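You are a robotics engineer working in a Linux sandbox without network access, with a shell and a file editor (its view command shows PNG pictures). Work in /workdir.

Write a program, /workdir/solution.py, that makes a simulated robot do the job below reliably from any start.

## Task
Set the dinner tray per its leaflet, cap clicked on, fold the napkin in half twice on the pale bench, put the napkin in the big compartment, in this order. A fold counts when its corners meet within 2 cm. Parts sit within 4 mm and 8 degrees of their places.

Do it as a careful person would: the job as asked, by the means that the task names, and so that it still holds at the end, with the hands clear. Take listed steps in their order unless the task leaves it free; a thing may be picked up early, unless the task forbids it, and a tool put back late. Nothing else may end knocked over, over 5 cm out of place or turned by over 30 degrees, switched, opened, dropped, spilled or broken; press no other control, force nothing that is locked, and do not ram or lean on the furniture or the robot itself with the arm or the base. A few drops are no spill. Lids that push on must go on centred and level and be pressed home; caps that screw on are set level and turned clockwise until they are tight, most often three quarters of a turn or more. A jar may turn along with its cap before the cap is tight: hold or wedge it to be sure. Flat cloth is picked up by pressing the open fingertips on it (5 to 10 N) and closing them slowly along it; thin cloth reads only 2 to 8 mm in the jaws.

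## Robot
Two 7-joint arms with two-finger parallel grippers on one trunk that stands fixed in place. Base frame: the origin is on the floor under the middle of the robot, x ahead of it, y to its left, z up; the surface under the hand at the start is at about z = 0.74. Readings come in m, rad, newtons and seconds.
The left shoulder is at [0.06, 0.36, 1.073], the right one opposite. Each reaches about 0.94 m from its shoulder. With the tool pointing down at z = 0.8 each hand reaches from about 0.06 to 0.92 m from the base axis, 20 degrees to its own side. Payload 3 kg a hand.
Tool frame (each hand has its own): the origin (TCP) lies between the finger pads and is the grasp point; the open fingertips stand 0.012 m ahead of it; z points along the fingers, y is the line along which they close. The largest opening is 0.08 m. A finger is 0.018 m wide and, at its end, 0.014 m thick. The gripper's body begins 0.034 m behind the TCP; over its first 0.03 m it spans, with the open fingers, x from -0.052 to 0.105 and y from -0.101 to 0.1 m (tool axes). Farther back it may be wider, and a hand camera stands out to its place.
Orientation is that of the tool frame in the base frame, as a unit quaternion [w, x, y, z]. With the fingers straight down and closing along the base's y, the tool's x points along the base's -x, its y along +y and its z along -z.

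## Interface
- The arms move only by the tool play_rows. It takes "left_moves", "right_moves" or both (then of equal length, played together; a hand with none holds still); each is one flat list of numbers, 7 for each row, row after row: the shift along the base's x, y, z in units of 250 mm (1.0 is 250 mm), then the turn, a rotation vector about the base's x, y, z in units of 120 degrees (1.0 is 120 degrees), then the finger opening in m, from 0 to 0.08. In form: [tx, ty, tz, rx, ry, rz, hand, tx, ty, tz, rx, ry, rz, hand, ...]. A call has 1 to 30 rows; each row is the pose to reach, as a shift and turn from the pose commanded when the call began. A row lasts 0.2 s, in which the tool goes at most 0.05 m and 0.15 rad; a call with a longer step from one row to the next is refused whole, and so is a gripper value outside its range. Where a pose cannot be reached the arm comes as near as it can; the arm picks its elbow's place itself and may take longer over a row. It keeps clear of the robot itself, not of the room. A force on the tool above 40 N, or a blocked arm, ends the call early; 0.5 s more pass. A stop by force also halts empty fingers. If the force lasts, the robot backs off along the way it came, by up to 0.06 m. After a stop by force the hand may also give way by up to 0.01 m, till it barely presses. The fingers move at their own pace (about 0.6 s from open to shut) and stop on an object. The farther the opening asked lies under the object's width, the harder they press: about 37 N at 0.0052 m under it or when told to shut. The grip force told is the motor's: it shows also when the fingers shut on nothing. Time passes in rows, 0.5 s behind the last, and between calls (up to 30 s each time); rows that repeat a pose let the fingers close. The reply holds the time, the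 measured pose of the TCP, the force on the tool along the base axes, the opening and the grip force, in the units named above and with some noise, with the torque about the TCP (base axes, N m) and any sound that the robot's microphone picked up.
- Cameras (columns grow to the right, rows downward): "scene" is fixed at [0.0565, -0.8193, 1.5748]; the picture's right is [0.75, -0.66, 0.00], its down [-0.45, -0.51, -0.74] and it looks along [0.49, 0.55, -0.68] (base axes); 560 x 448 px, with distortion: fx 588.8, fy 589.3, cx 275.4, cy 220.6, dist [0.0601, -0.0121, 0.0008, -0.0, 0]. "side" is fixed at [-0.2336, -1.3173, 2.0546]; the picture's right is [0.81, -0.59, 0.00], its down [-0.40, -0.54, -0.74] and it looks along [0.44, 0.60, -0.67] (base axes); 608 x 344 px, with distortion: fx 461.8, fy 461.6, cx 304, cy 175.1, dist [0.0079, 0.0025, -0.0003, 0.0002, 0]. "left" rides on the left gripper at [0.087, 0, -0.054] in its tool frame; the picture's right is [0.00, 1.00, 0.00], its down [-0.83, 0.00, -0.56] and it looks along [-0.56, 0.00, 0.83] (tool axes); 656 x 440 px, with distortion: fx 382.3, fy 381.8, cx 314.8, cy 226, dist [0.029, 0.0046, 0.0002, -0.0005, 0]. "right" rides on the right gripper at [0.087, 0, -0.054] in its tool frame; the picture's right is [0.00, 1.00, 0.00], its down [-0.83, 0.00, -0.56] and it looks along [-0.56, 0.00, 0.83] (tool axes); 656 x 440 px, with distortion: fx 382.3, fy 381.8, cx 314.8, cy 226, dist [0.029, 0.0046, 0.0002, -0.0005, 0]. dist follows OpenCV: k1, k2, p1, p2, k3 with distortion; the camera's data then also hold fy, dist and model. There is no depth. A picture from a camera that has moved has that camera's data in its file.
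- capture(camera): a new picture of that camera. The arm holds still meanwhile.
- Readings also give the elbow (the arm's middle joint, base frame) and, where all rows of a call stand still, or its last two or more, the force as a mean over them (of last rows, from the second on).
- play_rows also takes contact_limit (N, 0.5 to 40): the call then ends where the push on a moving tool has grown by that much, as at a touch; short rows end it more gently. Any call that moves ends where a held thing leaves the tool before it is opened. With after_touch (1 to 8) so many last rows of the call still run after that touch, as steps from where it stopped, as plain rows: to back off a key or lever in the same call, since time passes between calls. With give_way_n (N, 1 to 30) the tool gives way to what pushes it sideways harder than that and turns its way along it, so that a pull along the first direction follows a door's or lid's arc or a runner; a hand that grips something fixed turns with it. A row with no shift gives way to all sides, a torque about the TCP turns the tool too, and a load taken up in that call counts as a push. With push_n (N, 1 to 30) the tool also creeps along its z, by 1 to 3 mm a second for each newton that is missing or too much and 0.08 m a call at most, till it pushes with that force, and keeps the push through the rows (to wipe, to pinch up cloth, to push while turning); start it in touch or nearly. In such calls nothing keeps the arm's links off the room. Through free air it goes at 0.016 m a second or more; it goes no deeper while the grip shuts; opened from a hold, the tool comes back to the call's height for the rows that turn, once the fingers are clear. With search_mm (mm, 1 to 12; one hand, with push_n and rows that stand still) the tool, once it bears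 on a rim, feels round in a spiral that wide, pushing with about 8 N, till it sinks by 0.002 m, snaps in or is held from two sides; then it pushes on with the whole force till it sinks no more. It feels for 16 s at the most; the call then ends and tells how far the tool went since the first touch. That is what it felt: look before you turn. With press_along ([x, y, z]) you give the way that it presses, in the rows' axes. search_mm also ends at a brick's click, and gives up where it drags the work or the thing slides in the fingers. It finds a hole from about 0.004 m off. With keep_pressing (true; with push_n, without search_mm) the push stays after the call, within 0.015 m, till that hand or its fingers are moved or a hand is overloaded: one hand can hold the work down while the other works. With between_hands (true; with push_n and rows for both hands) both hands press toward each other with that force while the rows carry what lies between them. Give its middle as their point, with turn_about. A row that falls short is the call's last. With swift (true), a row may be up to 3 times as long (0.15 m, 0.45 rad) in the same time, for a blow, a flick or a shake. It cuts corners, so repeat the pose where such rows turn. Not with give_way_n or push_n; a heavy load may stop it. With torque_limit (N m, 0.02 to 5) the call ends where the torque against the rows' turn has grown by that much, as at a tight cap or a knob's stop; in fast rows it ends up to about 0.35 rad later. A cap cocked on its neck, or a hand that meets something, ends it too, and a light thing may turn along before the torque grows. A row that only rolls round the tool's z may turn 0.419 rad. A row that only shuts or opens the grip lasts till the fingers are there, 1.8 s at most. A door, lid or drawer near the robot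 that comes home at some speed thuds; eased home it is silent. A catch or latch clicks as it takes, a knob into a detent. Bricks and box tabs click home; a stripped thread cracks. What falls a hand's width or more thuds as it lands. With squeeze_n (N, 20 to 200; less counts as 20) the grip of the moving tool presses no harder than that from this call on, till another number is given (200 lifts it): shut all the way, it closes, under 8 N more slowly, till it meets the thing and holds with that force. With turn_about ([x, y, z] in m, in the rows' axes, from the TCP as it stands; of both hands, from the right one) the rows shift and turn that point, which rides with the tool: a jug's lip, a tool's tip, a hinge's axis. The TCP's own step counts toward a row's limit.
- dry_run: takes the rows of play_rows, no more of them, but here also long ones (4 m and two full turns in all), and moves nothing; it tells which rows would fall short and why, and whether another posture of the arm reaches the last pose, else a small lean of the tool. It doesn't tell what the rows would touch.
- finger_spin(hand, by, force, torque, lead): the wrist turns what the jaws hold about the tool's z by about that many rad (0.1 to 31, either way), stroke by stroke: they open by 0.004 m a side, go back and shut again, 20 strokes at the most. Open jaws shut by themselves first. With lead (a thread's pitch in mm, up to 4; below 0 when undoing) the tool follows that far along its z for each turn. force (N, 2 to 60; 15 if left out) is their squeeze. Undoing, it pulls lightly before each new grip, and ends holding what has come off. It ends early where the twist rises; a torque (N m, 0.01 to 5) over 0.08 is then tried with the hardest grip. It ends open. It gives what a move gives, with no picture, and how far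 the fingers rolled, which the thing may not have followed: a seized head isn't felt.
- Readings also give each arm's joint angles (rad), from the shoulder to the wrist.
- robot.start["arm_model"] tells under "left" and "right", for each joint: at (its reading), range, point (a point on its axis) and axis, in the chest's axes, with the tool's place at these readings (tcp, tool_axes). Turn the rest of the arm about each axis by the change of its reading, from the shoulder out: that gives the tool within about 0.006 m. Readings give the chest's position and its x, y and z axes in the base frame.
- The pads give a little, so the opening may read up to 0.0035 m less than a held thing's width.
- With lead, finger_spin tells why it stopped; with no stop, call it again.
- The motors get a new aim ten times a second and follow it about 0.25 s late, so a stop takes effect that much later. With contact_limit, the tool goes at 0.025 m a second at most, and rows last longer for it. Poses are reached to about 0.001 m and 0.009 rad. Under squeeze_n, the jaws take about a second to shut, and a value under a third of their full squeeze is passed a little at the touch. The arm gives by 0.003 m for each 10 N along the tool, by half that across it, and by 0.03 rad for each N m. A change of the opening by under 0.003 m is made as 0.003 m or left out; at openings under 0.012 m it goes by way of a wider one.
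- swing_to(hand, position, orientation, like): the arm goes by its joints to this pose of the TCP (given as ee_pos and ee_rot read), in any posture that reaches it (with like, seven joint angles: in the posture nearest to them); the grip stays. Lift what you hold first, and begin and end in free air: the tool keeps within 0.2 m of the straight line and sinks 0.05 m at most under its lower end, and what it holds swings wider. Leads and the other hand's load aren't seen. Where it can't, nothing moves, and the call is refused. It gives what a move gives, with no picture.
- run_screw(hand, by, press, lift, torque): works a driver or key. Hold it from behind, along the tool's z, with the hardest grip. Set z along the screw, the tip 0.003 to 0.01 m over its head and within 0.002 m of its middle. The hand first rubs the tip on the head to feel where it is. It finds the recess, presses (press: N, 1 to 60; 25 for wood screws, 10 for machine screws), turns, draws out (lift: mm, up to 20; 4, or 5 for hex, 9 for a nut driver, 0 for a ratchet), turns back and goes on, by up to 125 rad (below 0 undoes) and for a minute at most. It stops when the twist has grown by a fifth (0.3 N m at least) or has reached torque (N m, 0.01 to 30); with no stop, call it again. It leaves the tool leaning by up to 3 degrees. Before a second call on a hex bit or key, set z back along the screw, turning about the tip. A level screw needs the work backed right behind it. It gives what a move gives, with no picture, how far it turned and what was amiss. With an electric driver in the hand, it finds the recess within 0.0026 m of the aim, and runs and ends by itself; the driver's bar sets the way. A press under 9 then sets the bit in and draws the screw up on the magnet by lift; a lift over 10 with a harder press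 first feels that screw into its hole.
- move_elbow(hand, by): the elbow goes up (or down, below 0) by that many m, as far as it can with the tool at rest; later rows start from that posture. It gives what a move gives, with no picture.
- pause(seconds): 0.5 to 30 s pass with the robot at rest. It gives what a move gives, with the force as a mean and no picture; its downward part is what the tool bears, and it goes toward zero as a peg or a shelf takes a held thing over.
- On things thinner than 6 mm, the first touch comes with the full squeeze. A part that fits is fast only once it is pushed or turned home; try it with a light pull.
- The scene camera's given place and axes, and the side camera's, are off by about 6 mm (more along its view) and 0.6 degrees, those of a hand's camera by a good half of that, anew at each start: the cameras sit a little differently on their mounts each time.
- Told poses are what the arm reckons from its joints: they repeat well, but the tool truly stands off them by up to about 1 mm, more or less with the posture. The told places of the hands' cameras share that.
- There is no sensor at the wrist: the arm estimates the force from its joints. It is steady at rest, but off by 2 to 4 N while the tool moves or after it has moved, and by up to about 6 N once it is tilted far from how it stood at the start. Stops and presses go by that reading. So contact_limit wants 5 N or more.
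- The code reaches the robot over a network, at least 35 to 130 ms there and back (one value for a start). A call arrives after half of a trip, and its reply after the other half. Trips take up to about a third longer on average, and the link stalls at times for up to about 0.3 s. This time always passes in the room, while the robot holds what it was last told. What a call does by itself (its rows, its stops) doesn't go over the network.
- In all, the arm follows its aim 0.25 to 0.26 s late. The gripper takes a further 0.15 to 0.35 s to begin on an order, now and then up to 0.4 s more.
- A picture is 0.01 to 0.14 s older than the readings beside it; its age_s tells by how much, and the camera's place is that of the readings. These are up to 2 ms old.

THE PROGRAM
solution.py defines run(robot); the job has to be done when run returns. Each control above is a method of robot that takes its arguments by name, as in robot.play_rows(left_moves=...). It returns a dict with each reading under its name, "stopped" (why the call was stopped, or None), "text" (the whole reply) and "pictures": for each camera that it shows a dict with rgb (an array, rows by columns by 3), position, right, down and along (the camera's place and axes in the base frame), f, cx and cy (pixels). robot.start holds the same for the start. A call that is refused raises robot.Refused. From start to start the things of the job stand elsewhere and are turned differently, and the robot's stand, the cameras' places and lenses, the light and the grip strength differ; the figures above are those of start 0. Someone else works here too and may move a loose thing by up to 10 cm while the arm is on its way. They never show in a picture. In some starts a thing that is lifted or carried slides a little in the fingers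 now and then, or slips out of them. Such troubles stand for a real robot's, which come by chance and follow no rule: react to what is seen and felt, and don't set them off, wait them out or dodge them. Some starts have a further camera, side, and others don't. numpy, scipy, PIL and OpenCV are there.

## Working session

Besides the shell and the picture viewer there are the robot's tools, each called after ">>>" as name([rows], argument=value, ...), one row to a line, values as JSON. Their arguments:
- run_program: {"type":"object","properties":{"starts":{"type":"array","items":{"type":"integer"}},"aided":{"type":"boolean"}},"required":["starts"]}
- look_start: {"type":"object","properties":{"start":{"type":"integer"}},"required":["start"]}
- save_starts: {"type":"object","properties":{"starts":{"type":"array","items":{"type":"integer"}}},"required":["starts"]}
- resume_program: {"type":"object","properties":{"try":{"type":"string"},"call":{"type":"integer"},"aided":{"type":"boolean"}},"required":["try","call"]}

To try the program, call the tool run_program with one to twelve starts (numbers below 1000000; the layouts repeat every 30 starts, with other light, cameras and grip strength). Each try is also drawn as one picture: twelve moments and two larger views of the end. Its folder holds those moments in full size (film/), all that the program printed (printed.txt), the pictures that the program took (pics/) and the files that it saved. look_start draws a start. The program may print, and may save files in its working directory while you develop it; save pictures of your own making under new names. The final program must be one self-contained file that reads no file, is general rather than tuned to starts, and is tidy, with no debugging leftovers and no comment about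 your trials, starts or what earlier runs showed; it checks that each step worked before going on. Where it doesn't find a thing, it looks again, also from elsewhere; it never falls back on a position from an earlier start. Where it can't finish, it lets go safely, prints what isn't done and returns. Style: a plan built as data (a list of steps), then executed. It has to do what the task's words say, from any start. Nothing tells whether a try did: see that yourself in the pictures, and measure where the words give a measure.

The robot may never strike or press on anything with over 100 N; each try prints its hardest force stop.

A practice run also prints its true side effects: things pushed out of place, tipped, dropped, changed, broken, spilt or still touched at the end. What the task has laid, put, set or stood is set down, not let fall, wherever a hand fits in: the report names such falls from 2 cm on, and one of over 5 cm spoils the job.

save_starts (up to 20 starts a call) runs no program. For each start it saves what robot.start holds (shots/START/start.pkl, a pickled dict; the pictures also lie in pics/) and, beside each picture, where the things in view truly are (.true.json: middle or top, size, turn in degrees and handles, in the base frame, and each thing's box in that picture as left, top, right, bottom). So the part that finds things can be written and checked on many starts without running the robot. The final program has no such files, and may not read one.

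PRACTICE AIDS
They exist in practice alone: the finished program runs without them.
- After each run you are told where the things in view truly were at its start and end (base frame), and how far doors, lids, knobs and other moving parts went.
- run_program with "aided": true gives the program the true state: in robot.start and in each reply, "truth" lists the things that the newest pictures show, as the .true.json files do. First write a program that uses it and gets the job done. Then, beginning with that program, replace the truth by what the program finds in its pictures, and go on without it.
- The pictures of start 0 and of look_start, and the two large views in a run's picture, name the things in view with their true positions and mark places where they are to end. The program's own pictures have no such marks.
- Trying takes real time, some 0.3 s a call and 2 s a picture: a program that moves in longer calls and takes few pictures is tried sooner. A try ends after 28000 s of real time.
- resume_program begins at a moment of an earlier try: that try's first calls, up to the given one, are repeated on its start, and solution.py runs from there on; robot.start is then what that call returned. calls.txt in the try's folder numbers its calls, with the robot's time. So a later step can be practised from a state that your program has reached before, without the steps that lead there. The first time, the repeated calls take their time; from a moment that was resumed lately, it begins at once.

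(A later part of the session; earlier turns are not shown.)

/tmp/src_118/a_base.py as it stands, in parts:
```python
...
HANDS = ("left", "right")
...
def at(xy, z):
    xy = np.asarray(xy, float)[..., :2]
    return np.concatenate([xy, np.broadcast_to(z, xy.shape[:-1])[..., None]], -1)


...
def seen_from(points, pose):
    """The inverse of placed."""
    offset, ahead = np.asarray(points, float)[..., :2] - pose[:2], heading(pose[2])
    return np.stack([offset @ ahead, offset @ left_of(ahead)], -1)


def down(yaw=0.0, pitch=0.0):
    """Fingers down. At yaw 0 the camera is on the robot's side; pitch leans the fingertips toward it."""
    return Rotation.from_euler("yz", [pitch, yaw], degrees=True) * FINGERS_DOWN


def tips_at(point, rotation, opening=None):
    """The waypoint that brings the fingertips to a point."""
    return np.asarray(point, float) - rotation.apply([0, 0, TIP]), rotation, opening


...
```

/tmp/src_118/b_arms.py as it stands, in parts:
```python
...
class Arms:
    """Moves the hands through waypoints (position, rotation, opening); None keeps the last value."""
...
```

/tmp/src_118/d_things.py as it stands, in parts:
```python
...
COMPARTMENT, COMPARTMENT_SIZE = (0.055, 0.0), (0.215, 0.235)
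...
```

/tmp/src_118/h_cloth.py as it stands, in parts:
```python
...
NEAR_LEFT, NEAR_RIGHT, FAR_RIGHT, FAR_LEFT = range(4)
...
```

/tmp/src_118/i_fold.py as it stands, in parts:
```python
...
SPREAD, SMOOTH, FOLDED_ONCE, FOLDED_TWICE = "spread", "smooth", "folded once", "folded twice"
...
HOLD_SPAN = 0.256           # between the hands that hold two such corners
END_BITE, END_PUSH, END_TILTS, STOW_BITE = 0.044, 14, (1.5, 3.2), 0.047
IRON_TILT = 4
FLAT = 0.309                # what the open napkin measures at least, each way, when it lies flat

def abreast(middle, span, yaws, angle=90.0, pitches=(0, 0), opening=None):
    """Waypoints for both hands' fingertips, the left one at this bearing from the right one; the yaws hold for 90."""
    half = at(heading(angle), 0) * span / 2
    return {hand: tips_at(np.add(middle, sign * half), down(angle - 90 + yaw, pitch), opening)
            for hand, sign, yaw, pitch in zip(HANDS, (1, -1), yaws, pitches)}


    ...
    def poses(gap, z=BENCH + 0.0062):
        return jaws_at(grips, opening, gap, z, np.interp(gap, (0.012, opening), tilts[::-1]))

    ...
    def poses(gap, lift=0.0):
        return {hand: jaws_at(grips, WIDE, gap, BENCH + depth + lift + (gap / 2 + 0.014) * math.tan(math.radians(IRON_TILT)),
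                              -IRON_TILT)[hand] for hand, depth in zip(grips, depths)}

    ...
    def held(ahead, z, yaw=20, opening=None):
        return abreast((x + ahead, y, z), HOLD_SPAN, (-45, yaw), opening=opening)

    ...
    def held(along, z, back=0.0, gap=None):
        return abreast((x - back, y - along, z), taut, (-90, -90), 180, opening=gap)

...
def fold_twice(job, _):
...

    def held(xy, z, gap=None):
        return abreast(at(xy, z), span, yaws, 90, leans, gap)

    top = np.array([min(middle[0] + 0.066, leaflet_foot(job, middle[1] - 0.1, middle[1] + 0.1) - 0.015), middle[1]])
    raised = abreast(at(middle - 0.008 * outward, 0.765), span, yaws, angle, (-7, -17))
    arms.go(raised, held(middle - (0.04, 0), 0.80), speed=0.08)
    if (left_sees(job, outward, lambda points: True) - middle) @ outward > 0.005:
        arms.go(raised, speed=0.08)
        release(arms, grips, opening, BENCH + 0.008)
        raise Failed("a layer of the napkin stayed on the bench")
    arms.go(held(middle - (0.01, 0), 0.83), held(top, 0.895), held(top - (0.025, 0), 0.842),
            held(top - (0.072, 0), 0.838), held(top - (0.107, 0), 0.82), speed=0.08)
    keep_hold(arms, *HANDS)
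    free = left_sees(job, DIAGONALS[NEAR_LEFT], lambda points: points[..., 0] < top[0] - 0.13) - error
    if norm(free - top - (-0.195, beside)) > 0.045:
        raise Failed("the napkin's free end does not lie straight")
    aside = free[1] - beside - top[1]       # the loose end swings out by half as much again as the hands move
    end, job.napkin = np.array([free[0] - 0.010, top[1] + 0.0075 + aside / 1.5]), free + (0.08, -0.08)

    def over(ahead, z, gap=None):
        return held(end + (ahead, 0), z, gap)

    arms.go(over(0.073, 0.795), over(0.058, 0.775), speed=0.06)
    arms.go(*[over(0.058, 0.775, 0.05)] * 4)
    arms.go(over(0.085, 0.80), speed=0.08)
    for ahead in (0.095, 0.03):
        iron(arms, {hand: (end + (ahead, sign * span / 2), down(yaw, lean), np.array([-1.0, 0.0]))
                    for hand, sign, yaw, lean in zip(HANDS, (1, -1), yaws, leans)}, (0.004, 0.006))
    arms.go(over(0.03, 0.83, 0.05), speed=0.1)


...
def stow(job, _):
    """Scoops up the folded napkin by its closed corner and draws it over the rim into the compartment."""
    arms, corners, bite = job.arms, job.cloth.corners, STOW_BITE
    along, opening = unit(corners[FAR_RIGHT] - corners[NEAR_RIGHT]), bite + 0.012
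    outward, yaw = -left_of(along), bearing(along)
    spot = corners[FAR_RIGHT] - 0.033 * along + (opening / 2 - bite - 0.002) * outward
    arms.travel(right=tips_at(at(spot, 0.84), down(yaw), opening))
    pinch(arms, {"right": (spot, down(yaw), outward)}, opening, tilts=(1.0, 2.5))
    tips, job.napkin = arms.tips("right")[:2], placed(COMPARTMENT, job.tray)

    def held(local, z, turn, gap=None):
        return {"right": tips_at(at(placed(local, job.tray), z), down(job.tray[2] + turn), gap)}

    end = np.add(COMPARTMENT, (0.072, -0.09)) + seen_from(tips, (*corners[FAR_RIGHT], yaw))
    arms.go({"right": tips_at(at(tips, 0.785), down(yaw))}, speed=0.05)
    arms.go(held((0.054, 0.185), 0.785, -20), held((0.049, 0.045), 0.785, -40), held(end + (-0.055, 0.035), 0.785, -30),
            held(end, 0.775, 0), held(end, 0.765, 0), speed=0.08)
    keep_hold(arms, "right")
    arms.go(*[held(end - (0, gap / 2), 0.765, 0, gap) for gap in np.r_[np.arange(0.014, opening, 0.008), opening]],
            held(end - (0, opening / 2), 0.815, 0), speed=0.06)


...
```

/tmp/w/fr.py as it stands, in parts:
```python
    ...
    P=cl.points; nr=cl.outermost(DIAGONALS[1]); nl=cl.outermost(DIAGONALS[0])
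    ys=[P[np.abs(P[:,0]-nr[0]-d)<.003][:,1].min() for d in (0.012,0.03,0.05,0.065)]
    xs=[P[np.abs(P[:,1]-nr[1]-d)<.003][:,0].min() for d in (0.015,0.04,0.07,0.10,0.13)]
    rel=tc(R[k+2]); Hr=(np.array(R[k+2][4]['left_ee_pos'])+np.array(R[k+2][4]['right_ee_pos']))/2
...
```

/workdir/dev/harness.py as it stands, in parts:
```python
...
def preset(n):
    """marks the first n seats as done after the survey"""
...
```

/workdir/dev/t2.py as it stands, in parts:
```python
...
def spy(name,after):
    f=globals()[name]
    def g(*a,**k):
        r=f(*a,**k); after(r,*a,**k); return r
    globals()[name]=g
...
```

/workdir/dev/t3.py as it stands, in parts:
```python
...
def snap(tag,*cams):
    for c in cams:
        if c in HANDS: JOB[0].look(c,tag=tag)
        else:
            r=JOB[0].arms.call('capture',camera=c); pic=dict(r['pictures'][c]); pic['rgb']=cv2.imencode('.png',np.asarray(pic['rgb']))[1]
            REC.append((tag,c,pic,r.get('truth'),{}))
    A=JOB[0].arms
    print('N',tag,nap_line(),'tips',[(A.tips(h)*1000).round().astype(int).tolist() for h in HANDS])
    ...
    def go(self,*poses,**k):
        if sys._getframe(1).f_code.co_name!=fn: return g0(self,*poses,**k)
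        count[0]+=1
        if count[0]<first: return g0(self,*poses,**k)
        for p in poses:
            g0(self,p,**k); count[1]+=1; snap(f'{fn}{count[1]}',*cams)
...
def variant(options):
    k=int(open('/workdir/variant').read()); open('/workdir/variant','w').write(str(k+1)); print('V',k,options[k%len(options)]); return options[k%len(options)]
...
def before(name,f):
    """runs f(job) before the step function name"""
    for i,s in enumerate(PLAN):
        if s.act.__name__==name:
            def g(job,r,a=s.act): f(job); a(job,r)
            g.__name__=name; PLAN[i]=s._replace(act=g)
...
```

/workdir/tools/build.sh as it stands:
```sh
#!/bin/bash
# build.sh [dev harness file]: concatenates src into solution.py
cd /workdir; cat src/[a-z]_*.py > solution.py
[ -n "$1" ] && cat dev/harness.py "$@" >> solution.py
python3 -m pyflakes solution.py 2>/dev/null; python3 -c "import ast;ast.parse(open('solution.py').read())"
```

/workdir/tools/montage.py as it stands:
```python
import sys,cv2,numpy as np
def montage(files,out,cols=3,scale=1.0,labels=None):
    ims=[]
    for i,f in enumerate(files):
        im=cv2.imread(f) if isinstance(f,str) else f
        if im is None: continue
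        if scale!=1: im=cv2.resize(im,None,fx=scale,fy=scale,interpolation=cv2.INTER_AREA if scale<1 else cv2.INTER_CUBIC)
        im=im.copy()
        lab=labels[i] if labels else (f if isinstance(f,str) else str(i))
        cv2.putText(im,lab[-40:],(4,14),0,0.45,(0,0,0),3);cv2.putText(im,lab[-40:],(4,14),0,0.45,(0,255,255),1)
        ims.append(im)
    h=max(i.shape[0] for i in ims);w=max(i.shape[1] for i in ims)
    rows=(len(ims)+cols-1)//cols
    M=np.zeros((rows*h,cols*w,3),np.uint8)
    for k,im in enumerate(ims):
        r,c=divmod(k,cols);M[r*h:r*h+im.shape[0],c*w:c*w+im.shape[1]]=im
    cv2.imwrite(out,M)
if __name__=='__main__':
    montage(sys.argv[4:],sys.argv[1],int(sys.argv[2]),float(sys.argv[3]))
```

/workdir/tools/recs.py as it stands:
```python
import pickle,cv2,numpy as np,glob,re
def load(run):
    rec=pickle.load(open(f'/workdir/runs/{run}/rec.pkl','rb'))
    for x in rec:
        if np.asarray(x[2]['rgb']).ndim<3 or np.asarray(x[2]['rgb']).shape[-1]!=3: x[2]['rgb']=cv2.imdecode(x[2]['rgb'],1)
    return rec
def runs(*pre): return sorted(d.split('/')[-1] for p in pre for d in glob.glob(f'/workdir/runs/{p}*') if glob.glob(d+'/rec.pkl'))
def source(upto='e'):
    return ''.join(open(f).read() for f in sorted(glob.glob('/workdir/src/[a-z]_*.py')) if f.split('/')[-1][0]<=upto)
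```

View /workdir/view/out.png

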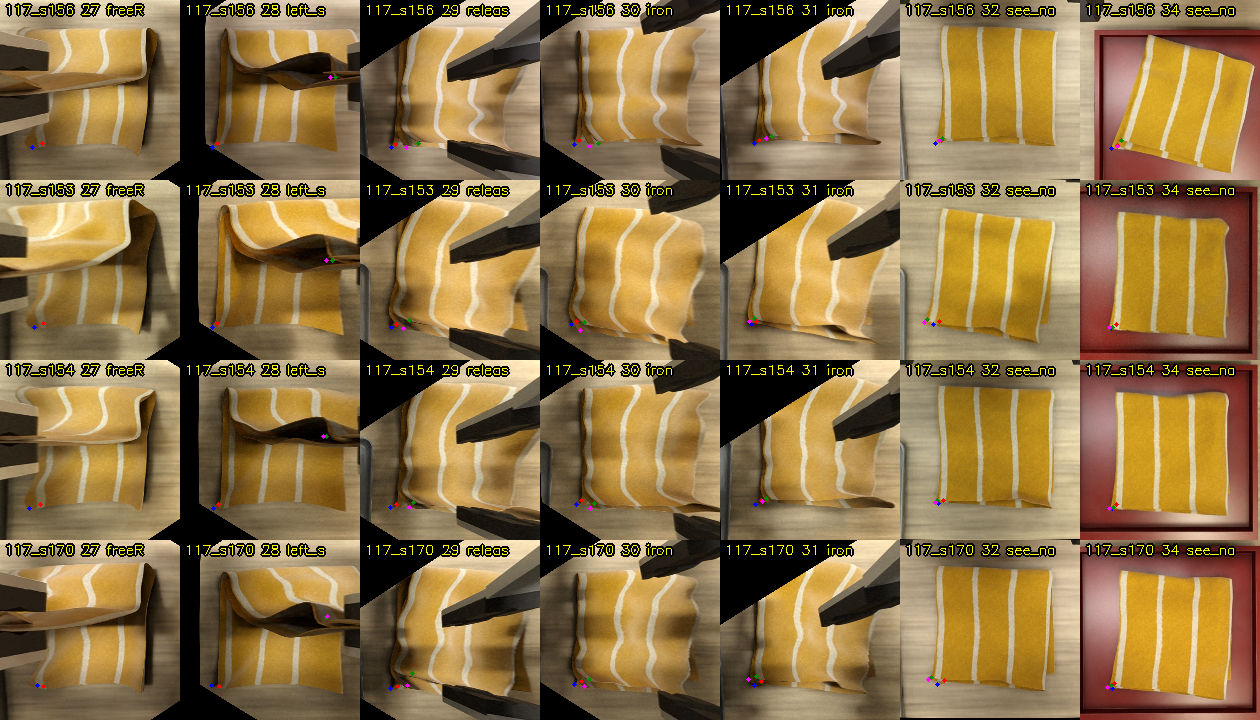

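```bash
cd /workdir; sed -i 's/\[:,0\].min()/[:,0].min(initial=1)/; s/\[:,1\].min()/[:,1].min(initial=1)/' /tmp/w/fr.py; python3 /tmp/w/fr.py
```

```text
153 c0-H [-93, 105] c1-c0 [3, -9] nl-c0 [5, -72] nr-c0 [2, -157] edge y [-57, -58, -58, -59] hem x [-2, 5, 8, 529, 529] move [-49, 22] out [5, 10, 8] [5, 13, 10]
154 c0-H [-93, 104] c1-c0 [3, -9] nl-c0 [-2, 6] nr-c0 [-5, -151] edge y [-51, -53, -58, -55] hem x [7, 9, 10, 32, 2] move [-47, 17] out [6, 1, 11] [4, 5, 12]
155 c0-H [-97, 109] c1-c0 [6, -6] nl-c0 [-1, 0] nr-c0 [-3, -152] edge y [-45, -48, -50, -51] hem x [4, 10, 11, 8, 3] move [-52, 21] out [1, -7, 1] [3, -4, 13]
156 c0-H [-94, 113] c1-c0 [3, -8] nl-c0 [5, -105] nr-c0 [-12, -149] edge y [-38, -42, -45, -47] hem x [4, 7, 528, 528, 528] move [-45, 25] out [8, -8, 10] [7, -5, 12]
157 c0-H [-63, 61] c1-c0 [-32, 22] nl-c0 [-37, 38] nr-c0 [-32, -114] edge y [-53, -53, -54, -53] hem x [-32, -21, -21, -24, -32] move [-47, 4] out [-27, 26, 3] [3, -5, 3]
159 c0-H [-88, 115] c1-c0 [2, -10] nl-c0 [20, -7] nr-c0 [-11, -148] edge y [-38, -46, -47, -51] hem x [-1, 2, 6, 7, 18] move [-42, 28] out [8, 5, 10] [10, 13, 13]
164 c0-H [-99, 103] c1-c0 [5, -7] nl-c0 [13, -13] nr-c0 [-1, -149] edge y [-50, -51, -53, -53] hem x [9, 12, 13, 16, 13] move [-50, 17] out [8, 5, 9] [4, 5, 10]
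166 c0-H [-93, 100] c1-c0 [2, -8] nl-c0 [14, -16] nr-c0 [0, -149] edge y [-54, -59, -61, -59] hem x [9, 10, 10, 9, 15] move [-46, 17] out [8, 8, 9] [7, 8, 11]
168 c0-H [-96, 111] c1-c0 [5, -11] nl-c0 [1, -9] nr-c0 [-8, -153] edge y [-45, -55, -55, -55] hem x [3, 8, 10, 10, 1] move [-50, 23] out [7, 5, 11] [4, 8, 13]
170 c0-H [-93, 106] c1-c0 [0, -11] nl-c0 [4, -4] nr-c0 [5, -138] edge y [-29, -30, -34, -36] hem x [6, 8, 33, 4, 6] move [-45, 23] out [8, 11, 3] [8, 16, 9]
197 c0-H [-98, 102] c1-c0 [5, -12] nl-c0 [1, -15] nr-c0 [-6, -150] edge y [-50, -53, -54, -55] hem x [6, 9, 10, 12, 2] move [-50, 20] out [8, 8, 7] [6, 15, 7]
212 c0-H [-97, 100] c1-c0 [6, -11] nl-c0 [0, 4] nr-c0 [0, -150] edge y [-53, -55, -58, -57] hem x [10, 14, 13, 10, 4] move [-51, 20] out [1, 2, 10] [-1, 9, 12]
```

```bash
cd /workdir; grep -n "COMPARTMENT\b.*=\|COMPARTMENT_SIZE.*=\|TRAY_SIZE.*=\|TRAY_TOP.*=" src/*.py | head; cat dev/t2.py | head -70
python3 - <<'E'
p='/workdir/src/i_fold.py'; s=open(p).read()
s=s.replace('''END_BITE, END_PUSH, END_TILTS, STOW_BITE = 0.044, 14, (1.5, 3.2), 0.047
''','''END_BITE, END_PUSH, END_TILTS, STOW_BITE = 0.044, 14, (1.5, 3.2), 0.047
SLANT, FIRST, STOW_INSET = 0.012, "left", 0.05
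''')
s=s.replace('''    def held(xy, z, gap=None):
        return abreast(at(xy, z), span, yaws, 90, leans, gap)
''','''    def held(xy, z, gap=None, slant=0.0):
        return {hand: abreast(at(xy, z + sign * slant / 2), span, yaws, 90, leans, gap)[hand]
                for hand, sign in zip(HANDS, (-1, 1))}
''')
s=s.replace('''    arms.go(held(middle - (0.01, 0), 0.83), held(top, 0.895), held(top - (0.025, 0), 0.842),
            held(top - (0.072, 0), 0.838), held(top - (0.107, 0), 0.82), speed=0.08)''','''    arms.go(held(middle - (0.01, 0), 0.83, slant=SLANT), held(top, 0.895, slant=SLANT), held(top - (0.025, 0), 0.842),
            held(top - (0.072, 0), 0.838), held(top - (0.107, 0), 0.82), speed=0.08)''')
s=s.replace('''    arms.go(*[over(0.058, 0.775, 0.05)] * 4)
''','''    for hand in sorted(HANDS, key=lambda hand: hand != FIRST):
        arms.go(*[{hand: over(0.058, 0.775, 0.05)[hand]}] * 3)
''')
s=s.replace('''    spot = corners[FAR_RIGHT] - 0.033 * along +''','''    spot = corners[FAR_RIGHT] - STOW_INSET * along +''')
s=s.replace('''    end = np.add(COMPARTMENT, (0.072, -0.09)) + seen_from(tips, (*corners[FAR_RIGHT], yaw))
    arms.go({"right": tips_at(at(tips, 0.785), down(yaw))}, speed=0.05)
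    arms.go(held((0.054, 0.185), 0.785, -20), held((0.049, 0.045), 0.785, -40), held(end + (-0.055, 0.035), 0.785, -30),
            held(end, 0.775, 0), held(end, 0.765, 0), speed=0.08)''','''    end = np.add(COMPARTMENT, (0.072, -0.087)) + seen_from(tips, (*corners[FAR_RIGHT], yaw))
    swing = -math.degrees(math.atan2(0.083 - STOW_INSET, 0.06))
    arms.go({"right": tips_at(at(tips, 0.785), down(yaw))}, speed=0.05)
    arms.go(held((0.05, 0.185), 0.785, swing / 2), held((0.046, 0.045), 0.785, swing), held((0.038, end[1] + 0.025), 0.785, swing * 0.75),
            held(end, 0.775, 0), held(end, 0.765, 0), speed=0.08)''')
s=s.replace("end, job.napkin = np.array([free[0] - 0.010, top[1] + 0.0075 + aside / 1.5])","end, job.napkin = np.array([free[0] - 0.011, top[1] + 0.005 + aside / 1.3])")
open(p,'w').write(s)
E
cat > dev/x.py <<'E'
preset(7)
spy('hang_over',lambda r,*a: print('HANG'))
def _v(job):
    global SLANT,FIRST,STOW_INSET
    if job.tried[FOLDED_ONCE]>1: return
    SLANT,FIRST,STOW_INSET=variant([(s,f,i) for s,f,i in((.008,'left',.05),(.016,'right',.065),(.016,'left',.065),(.008,'right',.05),(.008,'left',.065),(.016,'right',.05),(.016,'left',.05),(.008,'right',.065),(.012,'left',.05),(.012,'right',.065),(.012,'left',.065),(.012,'right',.05))])
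before('fold_once',_v)
_g=Arms.go
def _go(self,*poses,**k):
    f=sys._getframe(1).f_code.co_name
    if f=='fold_twice' and len(poses)==5:
        _g(self,*poses[:2],**k); snap('top','right'); _g(self,*poses[2:],**k); snap('freeR','right'); return
    if f=='stow' and len(poses)==5:
        for i,p in enumerate(poses):
            _g(self,p,**k)
            if i!=3: snap(f'stow{i}','right')
        return
    _g(self,*poses,**k)
    if f=='stow' and len(poses)==1: snap('stowup','right')
    if f=='fold_twice' and len(poses)==2 and k.get('speed')==0.06: snap('chased','left')
    if f=='fold_twice' and len(poses)==3 and not k: snap('released','left')
Arms.go=_go
E
echo 0 > variant; tools/build.sh dev/t2.py dev/t3.py dev/x.py
```

```text
src/d_things.py:4:TRAY_SIZE, TRAY_TOP, TRAY_FLOOR = np.array([0.338, 0.248]), 0.757, 0.745
src/d_things.py:7:COMPARTMENT, COMPARTMENT_SIZE = (0.055, 0.0), (0.215, 0.235)
def note_truth(tag,part,pose,score=None):
    ts=[t for t in SPY[0].truth or [] if part.name in t['name'] and (part is not CUP or 'lid' not in t['name'])]
    if not ts: print('T',tag,part.name,pose,score); return
    t=min(ts,key=lambda t:norm(pose[:3]-t['centre'])); print('T',tag,part.name,'err',((pose[:3]-t['centre'])*1000).round(1),'tilt',round(pose[3],1),t['tilt'],'yaw',round(pose[4]),score and round(score,2))
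def spy(name,after):
    f=globals()[name]
    def g(*a,**k):
        r=f(*a,**k); after(r,*a,**k); return r
    globals()[name]=g
spy('measure',lambda r,job,part,*a: note_truth('measure',part,r) if r is not None else print('T measure none',part.name))
spy('find_lying',lambda r,*a: print('T   lying',[(p.round(3),round(float(s),2)) for p,s in r]))
spy('find_part',lambda r,view,part,m,tilt: sys._getframe(2).f_code.co_name!='parts_in' and print('T   close',tilt,[(round(p[3]),round(float(s),2)) for p,s in r[:3]]))
spy('parts_in',lambda r,job,view,part,tilt: print('T found',part.name,tilt,[round(float(s),2) for _,s in r]) if tilt and part is not STICK or not r or r[-1][1]<.6 else 0)
spy('survey',lambda r,job: print('T survey',job.tray,job.prep,job.leaflet,job.edge,job.mount['right']))
def nap():
    t=[t for t in SPY[0].truth or [] if t['name']=='napkin']
    return (np.array(t[0]['own_corners']),t[0]) if t else (None,None)
def nap_line():
    C,t=nap()
    if C is None: return 'no truth'
    d=lambda i,j: round(1000*norm(C[i]-C[j]))
    return f"{(C*1000).round().astype(int).tolist()} open {t['lies_open']} d01 {d(0,1)} d23 {d(2,3)} d03 {d(0,3)} d12 {d(1,2)} d02 {d(0,2)} d13 {d(1,3)}".replace(', ',',')
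_ci=Cloth.__init__
def _cloth(self,*a,**k):
    _ci(self,*a,**k)
    print('C',sys._getframe(2).f_code.co_name,self.whole,f'{self.area/NAPKIN**2:.3f}',(self.corners*1000).round().astype(int).tolist(),[round(1000*v) for v in self.sides]); print('N',nap_line())
Cloth.__init__=_cloth
spy('pinch',lambda r,arms,grips,*a,**k: print('P',[(h,arms.opening(h),arms.state[h+'_grasp_force']) for h in grips]))
spy('left_sees',lambda r,*a: print('C left sees',r))
_attempt=attempt
def attempt(job,action,step):
    print('STEP',step.what,action.__name__,'call',SPY[0].n); ok=_attempt(job,action,step)
    if action is check_seat: print('T offsets',{s.part.name:(o*1000).round(1).tolist() for s,o in job.offsets.items()},job.tray)
    return ok
run=harness(run)
```

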